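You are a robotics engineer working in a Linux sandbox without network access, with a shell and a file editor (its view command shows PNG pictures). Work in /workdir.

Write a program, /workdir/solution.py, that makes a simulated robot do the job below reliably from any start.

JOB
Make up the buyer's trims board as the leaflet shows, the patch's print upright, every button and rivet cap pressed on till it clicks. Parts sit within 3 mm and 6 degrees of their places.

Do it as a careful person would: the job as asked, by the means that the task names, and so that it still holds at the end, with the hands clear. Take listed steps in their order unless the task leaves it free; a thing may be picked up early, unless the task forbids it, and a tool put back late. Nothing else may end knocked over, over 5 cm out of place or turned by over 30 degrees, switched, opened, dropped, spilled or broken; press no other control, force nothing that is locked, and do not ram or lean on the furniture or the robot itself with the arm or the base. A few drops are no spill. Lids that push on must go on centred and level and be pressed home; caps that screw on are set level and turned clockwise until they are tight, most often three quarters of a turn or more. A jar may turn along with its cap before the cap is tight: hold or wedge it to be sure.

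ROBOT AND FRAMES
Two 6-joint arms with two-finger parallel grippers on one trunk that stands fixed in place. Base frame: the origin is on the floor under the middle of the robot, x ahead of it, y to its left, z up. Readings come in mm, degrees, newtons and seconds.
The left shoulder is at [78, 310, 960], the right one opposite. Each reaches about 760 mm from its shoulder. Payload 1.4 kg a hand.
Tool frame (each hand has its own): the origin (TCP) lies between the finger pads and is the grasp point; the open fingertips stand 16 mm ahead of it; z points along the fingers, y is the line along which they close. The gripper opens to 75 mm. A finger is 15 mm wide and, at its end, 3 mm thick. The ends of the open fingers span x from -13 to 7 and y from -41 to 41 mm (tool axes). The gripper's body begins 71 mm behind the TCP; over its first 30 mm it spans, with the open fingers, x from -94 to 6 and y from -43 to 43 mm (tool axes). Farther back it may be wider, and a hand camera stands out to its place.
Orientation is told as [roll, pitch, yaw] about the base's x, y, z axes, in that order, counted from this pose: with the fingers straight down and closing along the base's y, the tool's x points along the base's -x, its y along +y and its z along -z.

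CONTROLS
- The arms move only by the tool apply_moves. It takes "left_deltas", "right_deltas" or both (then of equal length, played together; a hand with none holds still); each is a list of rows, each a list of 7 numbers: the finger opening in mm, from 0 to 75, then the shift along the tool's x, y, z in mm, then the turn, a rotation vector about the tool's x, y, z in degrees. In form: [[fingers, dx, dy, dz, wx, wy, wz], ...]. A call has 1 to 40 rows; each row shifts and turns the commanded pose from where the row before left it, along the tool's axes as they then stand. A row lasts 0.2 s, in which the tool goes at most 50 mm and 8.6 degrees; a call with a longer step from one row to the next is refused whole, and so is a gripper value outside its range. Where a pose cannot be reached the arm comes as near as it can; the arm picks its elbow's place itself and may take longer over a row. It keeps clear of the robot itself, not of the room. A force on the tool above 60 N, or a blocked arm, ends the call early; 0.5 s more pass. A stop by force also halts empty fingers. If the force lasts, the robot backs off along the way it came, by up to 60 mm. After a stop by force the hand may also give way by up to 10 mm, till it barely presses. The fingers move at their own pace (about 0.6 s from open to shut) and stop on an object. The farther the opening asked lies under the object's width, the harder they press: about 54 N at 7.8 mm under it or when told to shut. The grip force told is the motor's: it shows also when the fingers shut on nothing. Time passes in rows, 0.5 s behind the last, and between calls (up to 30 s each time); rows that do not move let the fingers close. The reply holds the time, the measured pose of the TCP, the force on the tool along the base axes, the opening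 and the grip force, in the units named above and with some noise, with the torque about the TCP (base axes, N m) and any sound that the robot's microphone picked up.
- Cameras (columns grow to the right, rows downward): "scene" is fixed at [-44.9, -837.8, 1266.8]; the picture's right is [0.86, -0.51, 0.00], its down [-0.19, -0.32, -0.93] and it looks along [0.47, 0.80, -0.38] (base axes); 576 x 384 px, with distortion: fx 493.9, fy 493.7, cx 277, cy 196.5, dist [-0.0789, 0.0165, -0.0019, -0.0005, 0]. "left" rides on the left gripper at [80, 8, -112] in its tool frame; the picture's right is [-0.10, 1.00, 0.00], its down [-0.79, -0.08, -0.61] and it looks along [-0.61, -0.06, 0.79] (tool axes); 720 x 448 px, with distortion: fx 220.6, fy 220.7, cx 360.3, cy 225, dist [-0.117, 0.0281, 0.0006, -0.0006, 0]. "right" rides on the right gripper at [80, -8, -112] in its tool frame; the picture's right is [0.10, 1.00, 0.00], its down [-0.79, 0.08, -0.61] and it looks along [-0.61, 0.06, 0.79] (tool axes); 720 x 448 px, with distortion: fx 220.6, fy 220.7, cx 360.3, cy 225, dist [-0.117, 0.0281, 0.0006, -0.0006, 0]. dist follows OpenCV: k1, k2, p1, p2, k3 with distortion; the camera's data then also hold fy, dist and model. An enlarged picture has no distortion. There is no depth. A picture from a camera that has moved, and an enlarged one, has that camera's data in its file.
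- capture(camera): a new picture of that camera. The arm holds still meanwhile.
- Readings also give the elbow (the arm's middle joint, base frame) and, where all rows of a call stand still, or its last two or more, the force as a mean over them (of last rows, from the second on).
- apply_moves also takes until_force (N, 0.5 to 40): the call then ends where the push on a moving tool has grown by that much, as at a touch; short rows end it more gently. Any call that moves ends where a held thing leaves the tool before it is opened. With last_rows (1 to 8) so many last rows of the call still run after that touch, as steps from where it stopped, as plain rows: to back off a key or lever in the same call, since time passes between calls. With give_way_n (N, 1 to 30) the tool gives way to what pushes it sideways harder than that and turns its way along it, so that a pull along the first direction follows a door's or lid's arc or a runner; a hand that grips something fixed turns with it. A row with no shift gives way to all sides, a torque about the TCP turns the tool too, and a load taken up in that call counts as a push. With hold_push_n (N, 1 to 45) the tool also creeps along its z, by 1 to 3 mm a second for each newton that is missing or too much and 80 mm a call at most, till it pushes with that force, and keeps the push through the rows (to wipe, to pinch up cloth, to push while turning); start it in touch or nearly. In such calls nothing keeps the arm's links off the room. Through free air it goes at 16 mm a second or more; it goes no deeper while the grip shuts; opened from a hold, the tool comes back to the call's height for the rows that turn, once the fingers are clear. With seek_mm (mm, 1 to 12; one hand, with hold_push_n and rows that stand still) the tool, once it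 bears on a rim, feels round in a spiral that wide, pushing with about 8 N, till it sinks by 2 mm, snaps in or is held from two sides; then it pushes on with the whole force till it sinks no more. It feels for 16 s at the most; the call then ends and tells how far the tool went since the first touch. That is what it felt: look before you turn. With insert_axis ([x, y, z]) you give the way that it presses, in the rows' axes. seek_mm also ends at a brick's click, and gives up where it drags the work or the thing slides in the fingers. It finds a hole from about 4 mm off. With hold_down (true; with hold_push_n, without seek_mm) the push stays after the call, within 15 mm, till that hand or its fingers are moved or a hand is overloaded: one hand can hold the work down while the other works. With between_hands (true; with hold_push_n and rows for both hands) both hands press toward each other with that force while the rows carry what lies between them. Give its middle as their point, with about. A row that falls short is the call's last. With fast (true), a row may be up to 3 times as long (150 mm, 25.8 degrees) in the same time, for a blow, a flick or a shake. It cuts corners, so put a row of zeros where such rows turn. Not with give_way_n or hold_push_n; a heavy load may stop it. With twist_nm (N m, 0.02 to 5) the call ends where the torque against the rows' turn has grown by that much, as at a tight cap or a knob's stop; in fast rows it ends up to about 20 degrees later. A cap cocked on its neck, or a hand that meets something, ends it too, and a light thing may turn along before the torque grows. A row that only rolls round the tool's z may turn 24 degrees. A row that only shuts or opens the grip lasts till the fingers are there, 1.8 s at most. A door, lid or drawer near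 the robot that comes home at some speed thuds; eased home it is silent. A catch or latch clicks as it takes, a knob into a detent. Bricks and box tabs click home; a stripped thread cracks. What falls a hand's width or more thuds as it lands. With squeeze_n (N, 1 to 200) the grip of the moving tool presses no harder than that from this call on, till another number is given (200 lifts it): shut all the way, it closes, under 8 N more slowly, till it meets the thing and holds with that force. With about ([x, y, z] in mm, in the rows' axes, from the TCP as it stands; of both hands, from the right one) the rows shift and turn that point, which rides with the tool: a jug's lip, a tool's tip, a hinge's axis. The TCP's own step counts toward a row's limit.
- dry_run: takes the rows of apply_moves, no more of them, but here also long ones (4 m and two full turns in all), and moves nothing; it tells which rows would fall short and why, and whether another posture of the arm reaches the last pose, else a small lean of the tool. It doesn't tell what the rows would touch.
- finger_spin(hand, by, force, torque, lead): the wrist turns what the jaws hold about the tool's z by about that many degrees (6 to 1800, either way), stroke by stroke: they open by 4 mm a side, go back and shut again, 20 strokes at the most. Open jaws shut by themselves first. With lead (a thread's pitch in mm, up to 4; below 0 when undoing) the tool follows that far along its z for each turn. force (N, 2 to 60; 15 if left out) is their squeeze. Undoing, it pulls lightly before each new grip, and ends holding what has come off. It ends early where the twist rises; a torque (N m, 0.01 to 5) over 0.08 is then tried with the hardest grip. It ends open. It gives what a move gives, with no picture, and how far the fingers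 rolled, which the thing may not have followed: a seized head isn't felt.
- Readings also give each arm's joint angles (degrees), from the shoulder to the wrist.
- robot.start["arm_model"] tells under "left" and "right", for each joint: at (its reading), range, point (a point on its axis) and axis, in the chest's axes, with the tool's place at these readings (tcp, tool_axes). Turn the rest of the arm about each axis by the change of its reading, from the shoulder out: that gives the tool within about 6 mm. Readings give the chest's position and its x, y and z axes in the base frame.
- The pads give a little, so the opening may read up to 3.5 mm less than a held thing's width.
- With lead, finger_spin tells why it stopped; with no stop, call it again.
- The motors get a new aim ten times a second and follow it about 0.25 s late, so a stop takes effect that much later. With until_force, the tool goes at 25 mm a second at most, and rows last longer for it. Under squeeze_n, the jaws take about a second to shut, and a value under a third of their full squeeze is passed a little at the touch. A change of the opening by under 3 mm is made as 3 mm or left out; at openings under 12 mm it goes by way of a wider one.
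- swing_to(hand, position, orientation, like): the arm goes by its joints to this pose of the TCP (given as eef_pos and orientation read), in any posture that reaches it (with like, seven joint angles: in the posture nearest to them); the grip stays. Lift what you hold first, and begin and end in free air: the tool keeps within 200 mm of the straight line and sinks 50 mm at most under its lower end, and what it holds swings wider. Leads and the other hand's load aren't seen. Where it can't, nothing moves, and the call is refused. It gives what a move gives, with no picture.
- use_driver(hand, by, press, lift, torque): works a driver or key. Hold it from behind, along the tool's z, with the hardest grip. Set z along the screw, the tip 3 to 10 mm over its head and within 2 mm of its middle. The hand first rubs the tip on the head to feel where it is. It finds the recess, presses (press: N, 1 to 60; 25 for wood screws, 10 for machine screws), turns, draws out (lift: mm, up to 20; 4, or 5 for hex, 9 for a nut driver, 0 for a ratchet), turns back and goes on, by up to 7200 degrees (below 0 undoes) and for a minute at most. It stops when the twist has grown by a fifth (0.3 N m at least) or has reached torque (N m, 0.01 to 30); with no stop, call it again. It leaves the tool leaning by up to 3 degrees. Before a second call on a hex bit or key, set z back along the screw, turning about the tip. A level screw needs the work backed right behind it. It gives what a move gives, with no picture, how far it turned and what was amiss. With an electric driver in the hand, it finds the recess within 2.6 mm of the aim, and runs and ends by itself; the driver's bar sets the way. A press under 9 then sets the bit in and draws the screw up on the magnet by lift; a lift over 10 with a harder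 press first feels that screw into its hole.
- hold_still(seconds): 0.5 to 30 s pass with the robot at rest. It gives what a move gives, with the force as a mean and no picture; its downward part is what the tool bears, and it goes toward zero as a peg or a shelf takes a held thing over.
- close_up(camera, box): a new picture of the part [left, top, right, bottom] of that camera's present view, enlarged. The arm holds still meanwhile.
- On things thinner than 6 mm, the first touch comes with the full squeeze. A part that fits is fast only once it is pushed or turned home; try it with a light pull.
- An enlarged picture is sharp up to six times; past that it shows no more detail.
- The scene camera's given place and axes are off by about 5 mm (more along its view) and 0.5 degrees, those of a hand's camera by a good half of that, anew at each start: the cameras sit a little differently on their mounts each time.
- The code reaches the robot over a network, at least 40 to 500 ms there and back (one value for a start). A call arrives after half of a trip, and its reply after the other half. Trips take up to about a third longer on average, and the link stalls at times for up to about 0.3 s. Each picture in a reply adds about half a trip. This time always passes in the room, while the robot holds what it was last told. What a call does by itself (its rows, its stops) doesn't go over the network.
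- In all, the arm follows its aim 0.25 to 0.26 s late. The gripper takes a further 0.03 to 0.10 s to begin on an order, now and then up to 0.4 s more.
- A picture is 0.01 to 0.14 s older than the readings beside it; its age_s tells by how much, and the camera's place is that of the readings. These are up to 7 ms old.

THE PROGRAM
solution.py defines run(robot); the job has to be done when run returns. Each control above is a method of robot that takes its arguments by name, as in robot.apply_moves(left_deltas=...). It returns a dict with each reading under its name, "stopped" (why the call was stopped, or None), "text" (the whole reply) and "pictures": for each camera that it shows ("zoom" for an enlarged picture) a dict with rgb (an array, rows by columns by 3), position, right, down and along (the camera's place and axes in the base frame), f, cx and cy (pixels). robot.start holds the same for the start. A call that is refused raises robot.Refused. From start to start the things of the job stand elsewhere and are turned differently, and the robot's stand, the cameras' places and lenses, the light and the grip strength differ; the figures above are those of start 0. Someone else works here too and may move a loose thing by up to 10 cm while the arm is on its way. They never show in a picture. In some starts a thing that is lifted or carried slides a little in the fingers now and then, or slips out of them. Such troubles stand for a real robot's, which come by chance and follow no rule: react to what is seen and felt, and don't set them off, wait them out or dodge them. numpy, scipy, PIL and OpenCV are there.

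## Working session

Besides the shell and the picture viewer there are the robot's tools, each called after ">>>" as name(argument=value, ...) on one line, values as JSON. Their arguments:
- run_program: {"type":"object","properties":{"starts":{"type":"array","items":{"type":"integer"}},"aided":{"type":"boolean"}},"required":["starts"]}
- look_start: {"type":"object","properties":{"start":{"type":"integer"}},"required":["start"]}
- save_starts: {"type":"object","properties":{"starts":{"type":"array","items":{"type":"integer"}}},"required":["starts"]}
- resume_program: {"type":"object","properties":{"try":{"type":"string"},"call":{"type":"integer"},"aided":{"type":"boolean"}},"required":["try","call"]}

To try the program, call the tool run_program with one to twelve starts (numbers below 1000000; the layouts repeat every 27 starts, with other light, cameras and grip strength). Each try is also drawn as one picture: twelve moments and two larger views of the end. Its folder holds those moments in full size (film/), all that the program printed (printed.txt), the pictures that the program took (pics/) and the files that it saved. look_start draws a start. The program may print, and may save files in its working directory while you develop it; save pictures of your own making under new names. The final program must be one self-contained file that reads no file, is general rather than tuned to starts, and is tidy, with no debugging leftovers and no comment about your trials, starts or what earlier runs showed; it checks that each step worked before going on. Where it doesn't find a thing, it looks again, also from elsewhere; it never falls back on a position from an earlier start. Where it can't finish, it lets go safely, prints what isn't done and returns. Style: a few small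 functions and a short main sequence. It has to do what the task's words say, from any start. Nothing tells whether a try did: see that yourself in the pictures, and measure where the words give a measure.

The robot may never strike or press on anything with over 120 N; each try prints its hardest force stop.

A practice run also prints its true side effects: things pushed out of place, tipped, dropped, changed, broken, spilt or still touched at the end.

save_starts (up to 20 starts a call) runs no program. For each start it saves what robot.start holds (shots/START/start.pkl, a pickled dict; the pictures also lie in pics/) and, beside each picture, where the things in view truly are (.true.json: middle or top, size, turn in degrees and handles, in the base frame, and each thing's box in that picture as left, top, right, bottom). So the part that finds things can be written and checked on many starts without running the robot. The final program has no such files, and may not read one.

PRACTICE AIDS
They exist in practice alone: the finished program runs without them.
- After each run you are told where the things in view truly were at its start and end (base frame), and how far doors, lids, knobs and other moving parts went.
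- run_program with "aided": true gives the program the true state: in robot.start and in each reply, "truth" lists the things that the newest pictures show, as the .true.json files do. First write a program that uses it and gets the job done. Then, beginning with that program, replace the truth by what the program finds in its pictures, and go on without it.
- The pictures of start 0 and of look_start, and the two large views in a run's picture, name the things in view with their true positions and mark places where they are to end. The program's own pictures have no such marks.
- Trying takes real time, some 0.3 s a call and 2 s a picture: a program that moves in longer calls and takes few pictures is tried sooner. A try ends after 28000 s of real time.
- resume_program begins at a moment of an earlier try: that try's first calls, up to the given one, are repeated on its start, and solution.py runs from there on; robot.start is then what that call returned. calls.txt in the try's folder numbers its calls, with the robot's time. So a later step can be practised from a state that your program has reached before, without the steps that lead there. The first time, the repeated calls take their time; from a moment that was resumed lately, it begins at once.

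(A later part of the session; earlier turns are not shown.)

View /tmp/a.png

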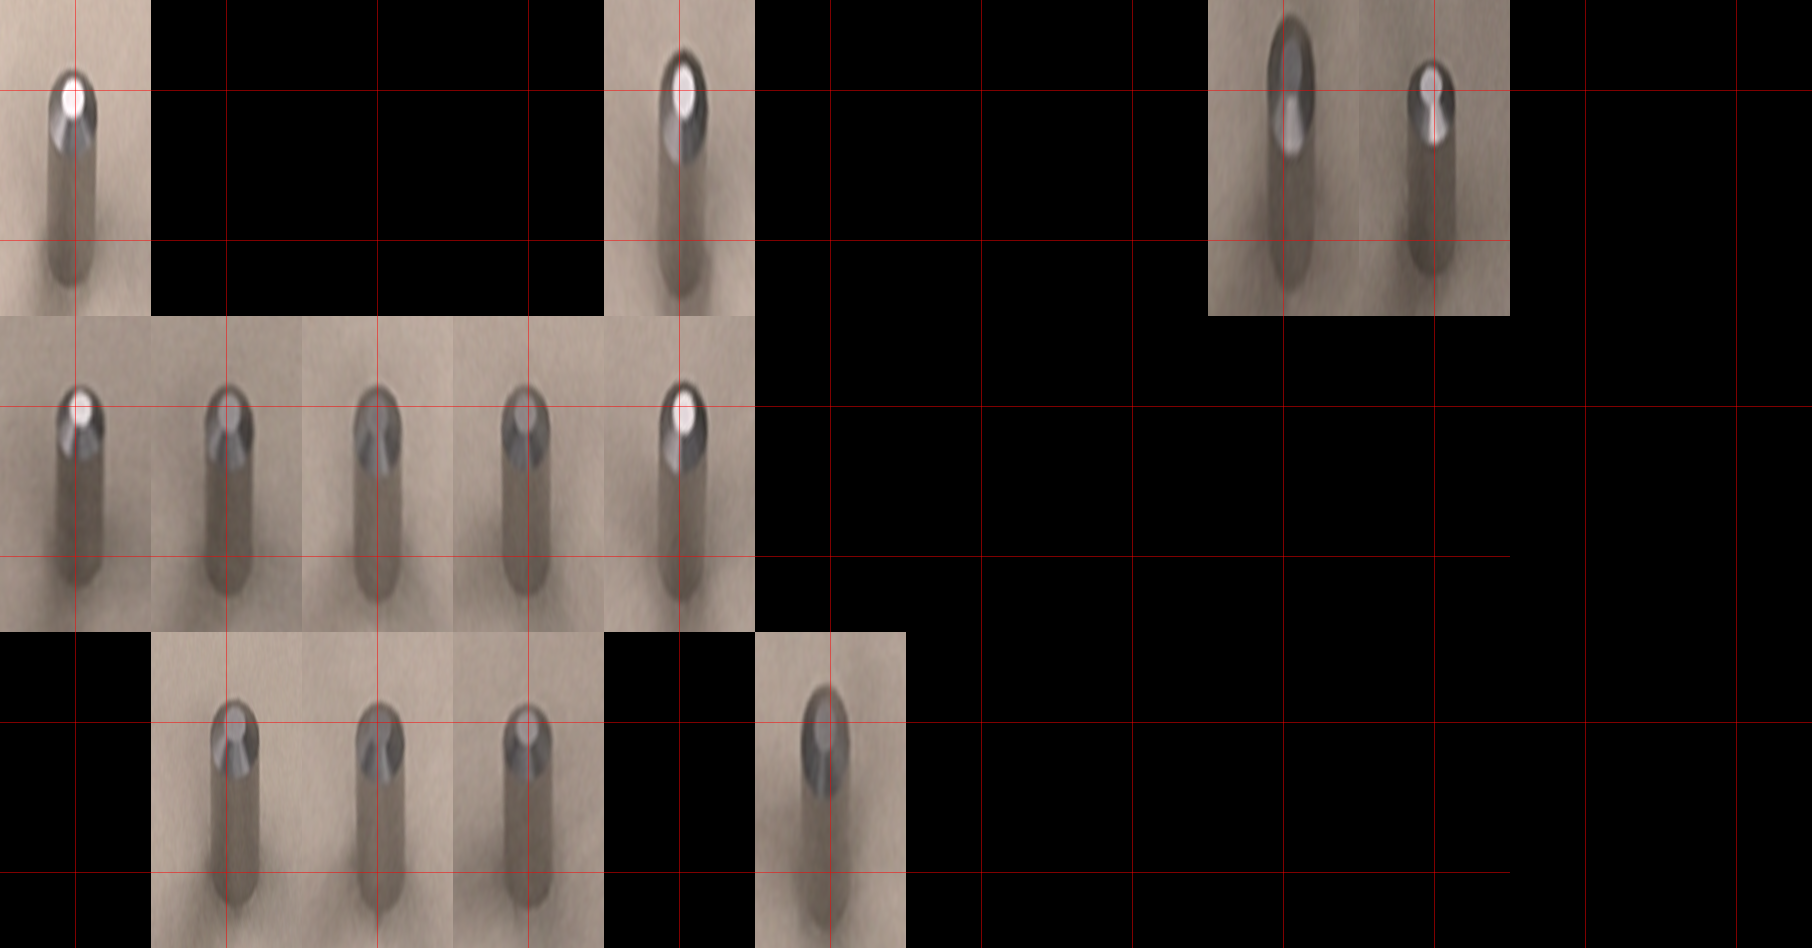

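```bash
cd /workdir && ls -la && cat lib0.py && cat main0.py
```

```text
total 49476
drwxr-xr-x  6 agent agent     4096 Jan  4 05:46 .
drwxr-xr-x 22 root  root      4096 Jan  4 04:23 ..
-rw-r--r--  1 agent agent     1610 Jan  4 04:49 dev.py
-rw-r--r--  1 agent agent     1571 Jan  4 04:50 kin.py
-rw-r--r--  1 agent agent     3908 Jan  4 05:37 lib0.py
-rw-r--r--  1 agent agent      657 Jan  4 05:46 main0.py
-rw-r--r--  1 agent agent      628 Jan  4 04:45 mont.py
drwxr-xr-x  2 agent agent     4096 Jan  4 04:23 pics
-rw-r--r--  1 agent agent 50562921 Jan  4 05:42 pins19.pkl
-rw-r--r--  1 agent agent     1040 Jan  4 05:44 r2.py
-rw-r--r--  1 agent agent     2506 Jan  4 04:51 reach.py
drwxr-xr-x 13 agent agent     4096 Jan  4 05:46 runs
drwxr-xr-x 29 agent agent     4096 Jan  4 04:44 shots
-rw-r--r--  1 agent agent     4565 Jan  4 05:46 solution.py
drwxr-xr-x  3 agent agent     4096 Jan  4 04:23 start0
-rw-r--r--  1 agent agent      911 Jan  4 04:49 t1.py
-rw-r--r--  1 agent agent     1200 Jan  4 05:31 t2.py
-rw-r--r--  1 agent agent     1194 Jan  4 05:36 t3.py
-rw-r--r--  1 agent agent      585 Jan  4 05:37 t4.py
-rw-r--r--  1 agent agent     1939 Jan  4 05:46 t5.py
-rw-r--r--  1 agent agent     1250 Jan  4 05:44 t6.py
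-rw-r--r--  1 agent agent      738 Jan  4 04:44 tab.py
-rw-r--r--  1 agent agent     3322 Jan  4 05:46 trk.py
import numpy as np, cv2, time, pickle
from scipy.spatial.transform import Rotation as Rot
np.set_printoptions(precision=2,suppress=True,linewidth=200)
R0=np.diag([-1.,1,-1])
def ori(rpy): return Rot.from_euler('xyz',rpy,degrees=True).as_matrix()@R0
class Arm:
    def __init__(s,robot,side):
        s.robot=robot;s.side=side;s.take(robot.start);s.cp=s.p.copy();s.cR=s.R.copy();s.g=75
    def take(s,r):
        s.r=r;s.p=np.array(r[s.side+'_eef_pos'],float);s.rpy=np.array(r[s.side+'_orientation']);s.R=ori(s.rpy);s.f=np.array(r[s.side+'_contact_force']);s.w=r[s.side+'_grip_width'];s.q=np.array(r[s.side+'_joint angles'])
    def rows(s,p,R,step=40,hold=0):
        d=np.asarray(p,float)-s.cp; rv=Rot.from_matrix(s.cR.T@R).as_rotvec()
        n=max(1,int(np.ceil(max(np.linalg.norm(d)/step,np.degrees(np.linalg.norm(rv))/8))))
        rows=[];Rk=s.cR
        for k in range(n):
            rows.append([s.g,*(Rk.T@d/n),*np.degrees(rv/n)]);Rk=Rk@Rot.from_rotvec(rv/n).as_matrix()
        return [[float(x) for x in r] for r in rows+[[s.g,0,0,0,0,0,0]]*hold]
    def go(s,p,R=None,step=40,hold=0,**kw):
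        if R is None:R=s.cR
        t=time.time()
        r=s.robot.apply_moves(**{s.side+'_deltas':s.rows(p,R,step,hold)},**kw)
        s.cp=np.array(p,float);s.cR=R;s.take(r)
        VERB and print(s.side,'cmd',s.cp,'got',s.p,'err',s.p-s.cp,'rot',np.degrees(Rot.from_matrix(s.R@R.T).as_rotvec()),'f',s.f,'w',s.w,r['stopped'],list(r['pictures']),'t',r['time_s'],round(time.time()-t,1))
        return r
    def zoom(s,box):
        t=time.time();r=s.robot.close_up(camera=s.side,box=[int(b) for b in box]);return r['pictures']['zoom']
def campose(a):
    sg=1 if a.side=='left' else -1
    s=a.robot.start;p=s['pictures'][a.side]
    R=ori(s[a.side+'_orientation']);t=np.array(s[a.side+'_eef_pos'])
    Rc=np.array([p['right'],p['down'],p['along']]).T
    return a.p+a.R@R.T@(p['position']-t), a.R@R.T@Rc,p
def zoomat(a,P,mag):
    c,Rc,p=campose(a)
    X=Rc.T@(np.array(P,float)-c)
    uv=cv2.projectPoints(X[None],np.zeros(3),np.zeros(3),np.array([[p['f'],0,p['cx']],[0,p['fy'],p['cy']],[0,0,1]]),p['dist'])[0].ravel()
    w,h=360/mag,224/mag
    u=np.clip(uv[0],w,720-w);v=np.clip(uv[1],h,448-h)
    return a.zoom([u-w,v-h,u+w,v+h])
def rv(v): return Rot.from_rotvec(v).as_matrix()
class Kin:
    def __init__(s,start,side):
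        m=start['arm_model'][side];k=[0,1,3,4,5,6]
        C=np.array(start['chest axes']).T;o=np.array(start['chest position'])
        s.q0=np.array(m['at'])[k];s.lim=np.array(m['range'])[k]
        s.pt=np.array(m['point'])[k]@C.T+o;s.ax=np.array(m['axis'])[k]@C.T
        s.ax/=np.linalg.norm(s.ax,axis=1)[:,None]
        s.p0=C@m['tcp']+o;s.R0=C@np.array(m['tool_axes']).T
    def fk(s,q,jac=False):
        R=np.eye(3);t=np.zeros(3);P=[];A=[]
        Rs=Rot.from_rotvec(s.ax*np.radians(q-s.q0)[:,None]).as_matrix()
        for Rj,pt,ax in zip(Rs,s.pt,s.ax):
            P.append(R@pt+t);A.append(R@ax)
            t=t+R@(pt-Rj@pt);R=R@Rj
        p=R@s.p0+t
        if jac: return p,R@s.R0,np.vstack([np.cross(A,p-np.array(P)).T*np.pi/180,np.array(A).T]),np.array(P)
        return p,R@s.R0
def nik(K,p,R,q):
    q=np.array(q,float)
    for i in range(20):
        p0,R_,J,_=K.fk(q,True)
        e=np.r_[p-p0,np.degrees(Rot.from_matrix(R@R_.T).as_rotvec())]
        q=q+np.clip(np.linalg.solve(J,e),-10,10)
        if abs(e).max()<1e-4:break
    return q
def Rz(a): return Rot.from_euler('z',a,degrees=True).as_matrix()
VERB=False
def path(a,poses,**kw):
    rows=[]
    for p,R in poses:
        rows.append([float(x) for x in [a.g,*(a.cR.T@(p-a.cp)),*np.degrees(Rot.from_matrix(a.cR.T@R).as_rotvec())]]);a.cp,a.cR=np.array(p),R
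    r=a.robot.apply_moves(**{a.side+'_deltas':rows},**kw);a.take(r);return r
def swing(a,P,o):
    r=a.robot.swing_to(hand=a.side,position=[float(x) for x in P],orientation=[float(x) for x in o]);a.take(r);a.cp=np.array(P,float);a.cR=ori(o)
def run(robot):
    L=Arm(robot,'left');Rr=Arm(robot,'right');log={}
    def tiles(a,name):
        a.go(a.cp,hold=5)
        log[name]=[a.zoom(b) for b in ([0,0,720,448],[180,0,540,224],[0,40,360,264],[360,40,720,264],[180,112,540,336])]
    swing(Rr,[330,-330,1000],[0,0,0]);swing(L,[400,150,1100],[0,0,0])
    for a in (L,Rr):
        a.go(a.cp,hold=3)
        log['tips'+a.side]=[zoomat(a,a.p+a.R@[7,s*37.5,14],6) for s in(-1,1)]+[zoomat(a,a.p+a.R@[7,0,12],4),a.p,a.R,a.w]
        a.g=0
    tiles(L,'L1');swing(L,[450,350,1000],[0,-15,0]);tiles(L,'L2')
    swing(Rr,[430,-220,1000],[0,-10,0]);tiles(Rr,'R1')
    pickle.dump(log,open('survey.pkl','wb'))
```

```bash
cd /workdir && cat reach.py && cat trk.py && cat dev.py && cat mont.py && ls runs
```

```text
from kin import *
def Rz(a):
    a=np.radians(a);return np.array([[np.cos(a),-np.sin(a),0],[np.sin(a),np.cos(a),0],[0,0,1]])
def ik(side,p,R):
    w=p+R@[-44,0,-166.3]-[60,300 if side=='left' else -300,960]
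    az=np.arctan2(w[1],w[0]);M=Rz(-np.degrees(az))@R;z=M[:,2]
    pit=np.arctan2(-z[0],-z[2]) # >0 backward
    r=np.hypot(w[0],w[1])-20+74*np.sin(pit);h=w[2]+74*np.cos(pit)
    d=np.hypot(r,h)
    a6=np.array([np.cos(pit),0,-np.sin(pit)])
    q7=np.degrees(np.arctan2(M[:,1]@a6*-1,-M[:,0]@a6))
    L1,L2=264,252.2
    c=np.clip((L1**2+L2**2-d*d)/(2*L1*L2),-1,1);q4=193.8-np.degrees(np.arccos(c))
    q2=90-np.degrees(np.arctan2(h,r))-np.degrees(np.arccos(np.clip((L1**2+d*d-L2**2)/(2*L1*d),-1,1)))
    q5=180+np.degrees(pit)-q2-q4
    return d,q2,q4,q5,np.degrees(np.arcsin(z[1])),q7
def margin(side,p,yaw,tilt):
    R=ori([0,-tilt,yaw]);p=np.array(p,float)-R[:,2]*12
    d,q2,q4,q5,q6,q7=ik(side,p,R)
    return min(508-d,(86-q5)*3,(114-abs(q7))*3,(116-q2)*3)
def layout(s):
    th={}
    for c in ['scene','left','right']:
        for t in json.load(open(f'shots/{s}/pics/000_{c}.true.json'))['things']:
            th[(t['name'],tuple(t['centre']))]=t
    by={}
    for (n,c),t in th.items(): by.setdefault(n,[]).append(t)
    return by
if __name__=='__main__':
    print(ik('left',np.array([398.9, 131.9, 901.8]),ori([-0.2, -0.3, -0.1])))
    print(ik('left',np.array([458.6,207.5,890.3]),ori([0.3, 0.5, -50])))
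    print(ik('right',np.array([513.5,-134.4,841.7]),ori([0.5, -0.7, 0])))
    S={'button fly sample':((-94.5,1),90,30),'zip sample':((-39.7,6),90,30),'waistband patch':((56,55.5),0,15),'pocket sample':((22.7,-31),90,10)}
    T=np.arange(-15,41,5)
    for s in range(27):
        by=layout(s);B=by['trims board'][0];o=[]
        for n,(c,a,off) in S.items():
            t=by[n][0];P=np.array(t['centre']);Q=np.array(B['centre'])+Rz(B['yaw'])@[*c,-4]
            best=(-999,);bp=-999;bq=-999;br=-999
            for fl in(0,180):
                for tl in T:
                  for u in (-off,0,off):
                    yp=t['yaw']+a+fl;yq=B['yaw']+a+fl
                    mp=margin('left',P+Rz(yp)@[u,0,0],yp,tl);mq=margin('left',Q+Rz(yq)@[u,0,0],yq,tl);mr=margin('right',Q+Rz(yq)@[u,0,0],yq,tl)
                    bp=max(bp,mp);bq=max(bq,mq);br=max(br,mr)
                    best=max(best,(min(mp,mq),tl))
            o.append(f"{n[:5]} {'ok ' if best[0]>0 else 'NO '}{best[0]:4.0f} (pick{bp:4.0f} L{bq:4.0f} R{br:4.0f})")
        print(f"{s:2d} {B['yaw']:5.0f}",' | '.join(o))
from dev import *
def camR(p):
    U,_,V=np.linalg.svd(np.array([p['right'],p['down'],p['along']]));return U@V
def project(p,P): return projc(p,(P-p['position'])@camR(p).T)
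def poly(pts,z=0,step=3,trim=1.0):
    pts=np.array(pts,float);P=[];N=[];I=[]
    for i,(a,b) in enumerate(zip(pts,np.roll(pts,-1,0))):
        L=np.linalg.norm(b-a);d=(b-a)/L;n=max(2,int((L-2*trim)/step))
        for s in np.linspace(trim,L-trim,n): P.append([*(a+s*d),z]);N.append([d[1],-d[0],0]);I.append(i)
    return np.array(P),np.array(N),np.array(I)
def box(x0,x1,y0,y1): return [(x0,y0),(x1,y0),(x1,y1),(x0,y1)]
def profiles(img,uv,n,r):
    s=np.arange(-r,r+.01,.5)
    m=(uv[:,None]+s[None,:,None]*n[:,None]).astype(np.float32)
    return s,cv2.remap(img,m[...,0],m[...,1],cv2.INTER_CUBIC,borderMode=cv2.BORDER_REPLICATE)
def measure(p,g,P,N,sign,r):
    uv=project(p,P);T=np.cross([0,0,1.],N) if False else N[1]
    t=project(p,P+.1*N[1])-uv;n=np.c_[t[:,1],-t[:,0]];n/=np.linalg.norm(n,axis=1)[:,None]
    n*=np.sign(((project(p,P+.1*N[0])-uv)*n).sum(1))[:,None]
    s,pr=profiles(g,uv,n,r+1)
    d=(pr[:,2:]-pr[:,:-2])*sign[:,None];s=s[1:-1]
    k=np.clip((d*np.exp(-.5*(s/r)**2)).argmax(1),1,len(s)-2);i=np.arange(len(k))
    a,b,c=d[i,k-1],d[i,k],d[i,k+1]
    off=s[k]+.25*np.clip((a-c)/np.minimum(a-2*b+c,-1e-6),-2,2)
    h,w=g.shape
    ok=(b>3)&(uv[:,0]>r)&(uv[:,0]<w-r)&(uv[:,1]>r)&(uv[:,1]<h-r)&(pr.max(1)>110)
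    return uv+off[:,None]*n,n,ok
G0=dict(card=[-122.2,122.2,-88.5,88.5],s0=[-69.7,-58.3,52.6,69.7],s1=[-69.7,-58.3,16.2,33.2],s2=[-69.7,-58.3,-19.9,-2.9],s3=[-69.7,-58.3,-56.3,-39.3],s4=[65.7,77,-14.3,2.7],s5=[65.7,77,-62.7,-45.7])
def board_model(G):
    P=[];N=[];S=[];ID=[]
    for j,(k,b) in enumerate(G.items()):
        a,n,i=poly(box(*b),0,3 if k=='card' else 1.2,1.2);P.append(a);N.append(n);S.append(np.full(len(a),-1 if k=='card' else 1));ID.append(j*4+np.array([2,1,3,0])[i])
    return np.vstack(P),np.vstack(N),np.concatenate(S),np.concatenate(ID)
def gray(p): return cv2.GaussianBlur(p['rgb'].astype(np.float32).mean(2),(0,0),.8)
def fit(pics,M,R,t,rs=(12,8,5,3,2,2)):
    P,N,S=M[:3];T=np.cross([0,0,1.],N);gs=[gray(p) for p in pics]
    for r in rs:
        obs=[measure(p,g,P@R.T+t,(N@R.T,T@R.T),S,r) for p,g in zip(pics,gs)]
        for it in range(5):
            W=P@R.T+t;A=[];b=[]
            for p,(uv,n,ok) in zip(pics,obs):
                u0=project(p,W[ok]);g=np.stack([((project(p,W[ok]+.01*e)-u0)*n[ok]).sum(1)*100 for e in np.eye(3)],1)
                A.append(np.c_[np.cross(W[ok]-t,g),g]);b.append(((uv[ok]-u0)*n[ok]).sum(1))
            A=np.vstack(A);b=np.concatenate(b);c=max(r*.7**it*.7,.4);w=1/(1+(b/c)**2)**2
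            x=np.linalg.solve(A.T@(A*w[:,None])+np.diag([100]*3+[.01]*3),A.T@(w*b))
            R=Rot.from_rotvec(x[:3]).as_matrix()@R;t=t+x[3:]
    return R,t,obs,b
def draw(p,P,col=(255,0,0),im=None):
    im=p['rgb'].copy() if im is None else im
    for u in project(p,P):
        if abs(u).max()<3000: cv2.circle(im,(int(u[0]*16),int(u[1]*16)),12,col,-1,cv2.LINE_AA,4)
    return im
SW=[(-64.63,60.50),(-64.63,24.21),(-64.63,-12.09),(-64.63,-48.39),(70.49,-6.03),(70.49,-54.43)]
def board2():
    G=dict(card=[-122.05,122.05,-88.65,88.65])
    for i,(x,y) in enumerate(SW):G[i]=[x-5.67,x+5.67,y-8.69,y+8.69]
    P,N,S,ID=board_model(G);P[ID>=4,2]=.26;return P,N,S,ID
import numpy as np, cv2, json, glob
from scipy.spatial.transform import Rotation as Rot
np.set_printoptions(precision=2,suppress=True,linewidth=200)
def load(path):
    d=json.load(open(path.replace('.png','.json')))
    d={k:(np.array(v) if isinstance(v,list) else v) for k,v in d.items()}
    d['rgb']=cv2.imread(path)[:,:,::-1].copy();return d
def Kof(p): return np.array([[p['f'],0,p['cx']],[0,p.get('fy',p['f']),p['cy']],[0,0,1]])
def proj(p,P):
    Rc=np.array([p['right'],p['down'],p['along']]);X=(np.asarray(P,float)-p['position'])@Rc.T
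    return projc(p,X)
def projc(p,X):
    x=X[...,0]/X[...,2];y=X[...,1]/X[...,2]
    if 'dist' in p:
        k1,k2,p1,p2,k3=p['dist'];r=x*x+y*y;g=1+k1*r+k2*r*r+k3*r**3
        x,y=x*g+2*p1*x*y+p2*(r+2*x*x),y*g+p1*(r+2*y*y)+2*p2*x*y
    return np.stack([p['f']*x+p['cx'],p.get('fy',p['f'])*y+p['cy']],-1)
def rect(p,R,t,xr,yr,s,z=0):
    xs=np.arange(xr[0],xr[1]+1e-6,1/s);ys=np.arange(yr[1],yr[0]-1e-6,-1/s)
    X,Y=np.meshgrid(xs,ys);P=np.stack([X,Y,np.full_like(X,z)],-1)@R.T+t
    uv=projc(p,P).astype(np.float32)
    return cv2.remap(p['rgb'],uv[...,0],uv[...,1],cv2.INTER_CUBIC)
def grid(im,xr,yr,s,step=10):
    im=im.copy()
    for x in range(int(np.ceil(xr[0]/step))*step,int(xr[1])+1,step):
        u=int(round((x-xr[0])*s));im[:,u]=im[:,u]*0.7+np.array([0,0,70]);cv2.putText(im,str(x),(u+2,12),0,0.4,(255,0,0))
    for y in range(int(np.ceil(yr[0]/step))*step,int(yr[1])+1,step):
        v=int(round((yr[1]-y)*s));im[v]=im[v]*0.7+np.array([0,0,70]);cv2.putText(im,str(y),(2,v-2),0,0.4,(255,0,0))
    return im
def save(f,im): cv2.imwrite(f,im[:,:,::-1])
import sys,cv2,numpy as np
def mont(files,cols,out,scale=1):
    ims=[cv2.imread(f) if isinstance(f,str) else f for f in files]
    if scale!=1: ims=[cv2.resize(i,None,fx=scale,fy=scale,interpolation=cv2.INTER_CUBIC if scale>1 else cv2.INTER_AREA) for i in ims]
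    h=max(i.shape[0] for i in ims);w=max(i.shape[1] for i in ims)
    rows=(len(ims)+cols-1)//cols
    o=np.zeros((rows*h,cols*w,3),np.uint8)
    for k,i in enumerate(ims):
        o[k//cols*h:k//cols*h+i.shape[0],k%cols*w:k%cols*w+i.shape[1]]=i
    cv2.imwrite(out,o)
if __name__=='__main__':
    mont(sys.argv[3:],int(sys.argv[1]),'/tmp/a.png',float(sys.argv[2]))
002_start1
004_start4
005_start0
006_start0
007_start4
008_start19
009_start19
010_start19
011_start7
012_start27
012_start30
```

View /workdir/start0/pics/000_scene.png

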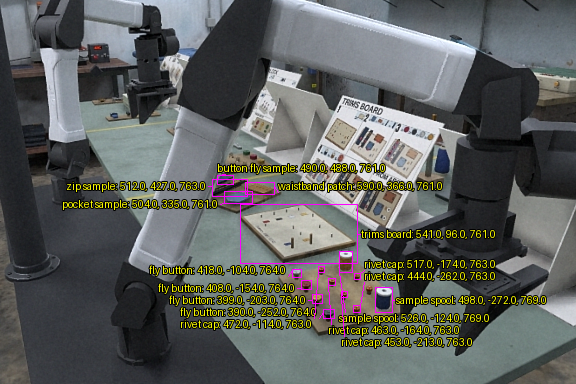

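```bash
cd /workdir && ls runs/006_start0/pics runs/007_start4/pics runs/005_start0/pics | grep png | tr '\n' ' '; python3 mont.py 3 0.7 $(ls runs/006_start0/pics/*.png | head -15)
```

```text
000_left.png 000_right.png 000_scene.png 053_left.png 054_zoom.png 000_left.png 000_right.png 000_scene.png 002_zoom.png 004_zoom.png 007_zoom.png 009_zoom.png 012_zoom.png 014_zoom.png 015_zoom.png 016_zoom.png 017_zoom.png 018_zoom.png 019_zoom.png 022_left.png 024_zoom.png 026_zoom.png 029_zoom.png 031_zoom.png 033_zoom.png 037_zoom.png 039_zoom.png 041_zoom.png 044_zoom.png 046_zoom.png 048_zoom.png 049_zoom.png 000_left.png 000_right.png 000_scene.png 003_zoom.png 004_zoom.png 006_zoom.png 007_zoom.png 009_zoom.png 010_zoom.png 013_zoom.png 015_zoom.png 017_zoom.png 020_zoom.png 021_zoom.png 
```

View /tmp/a.png

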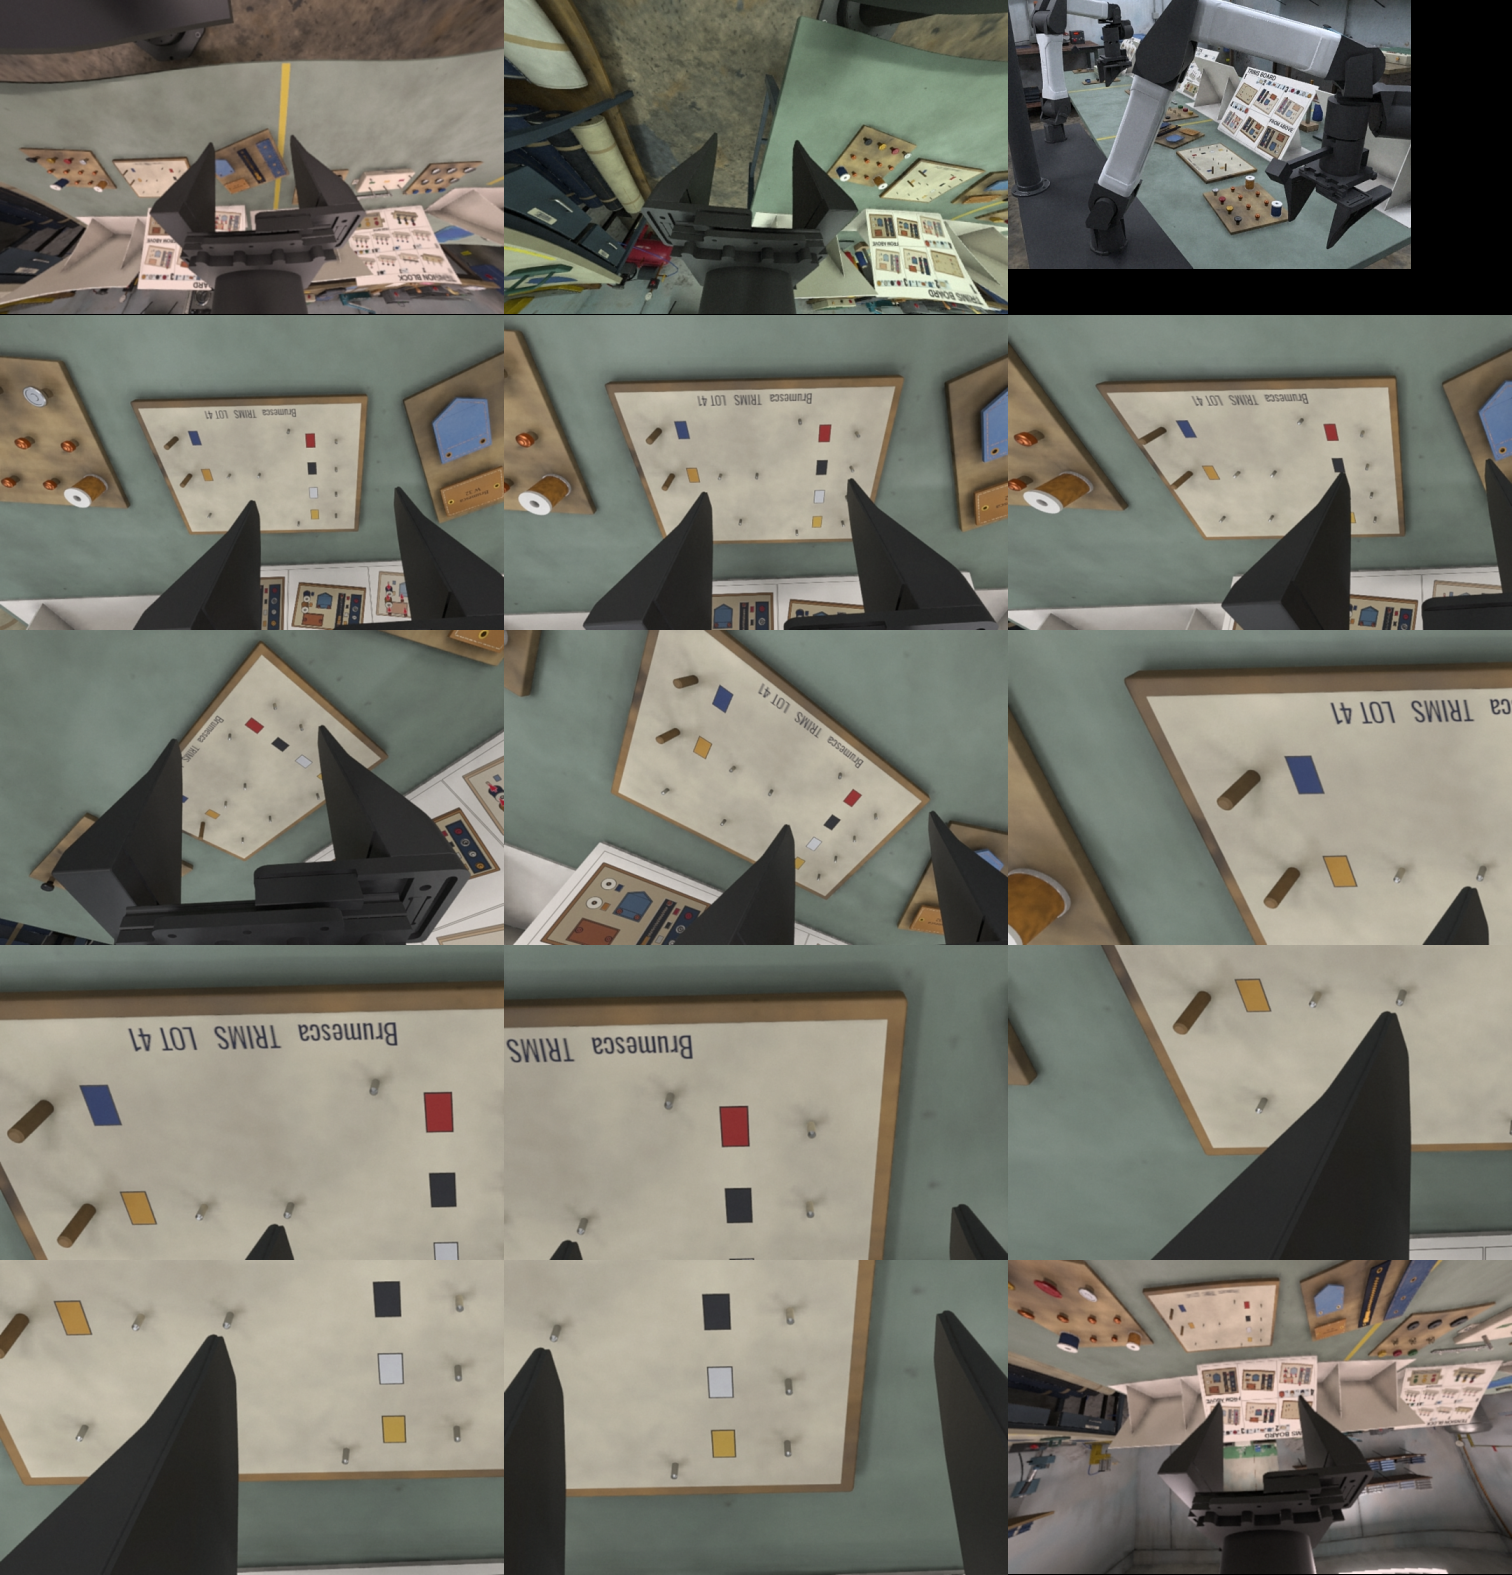

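```bash
cd /workdir && python3 mont.py 3 0.8 $(ls runs/006_start0/pics/*.png | tail -12)
```

```text
(no output)
```

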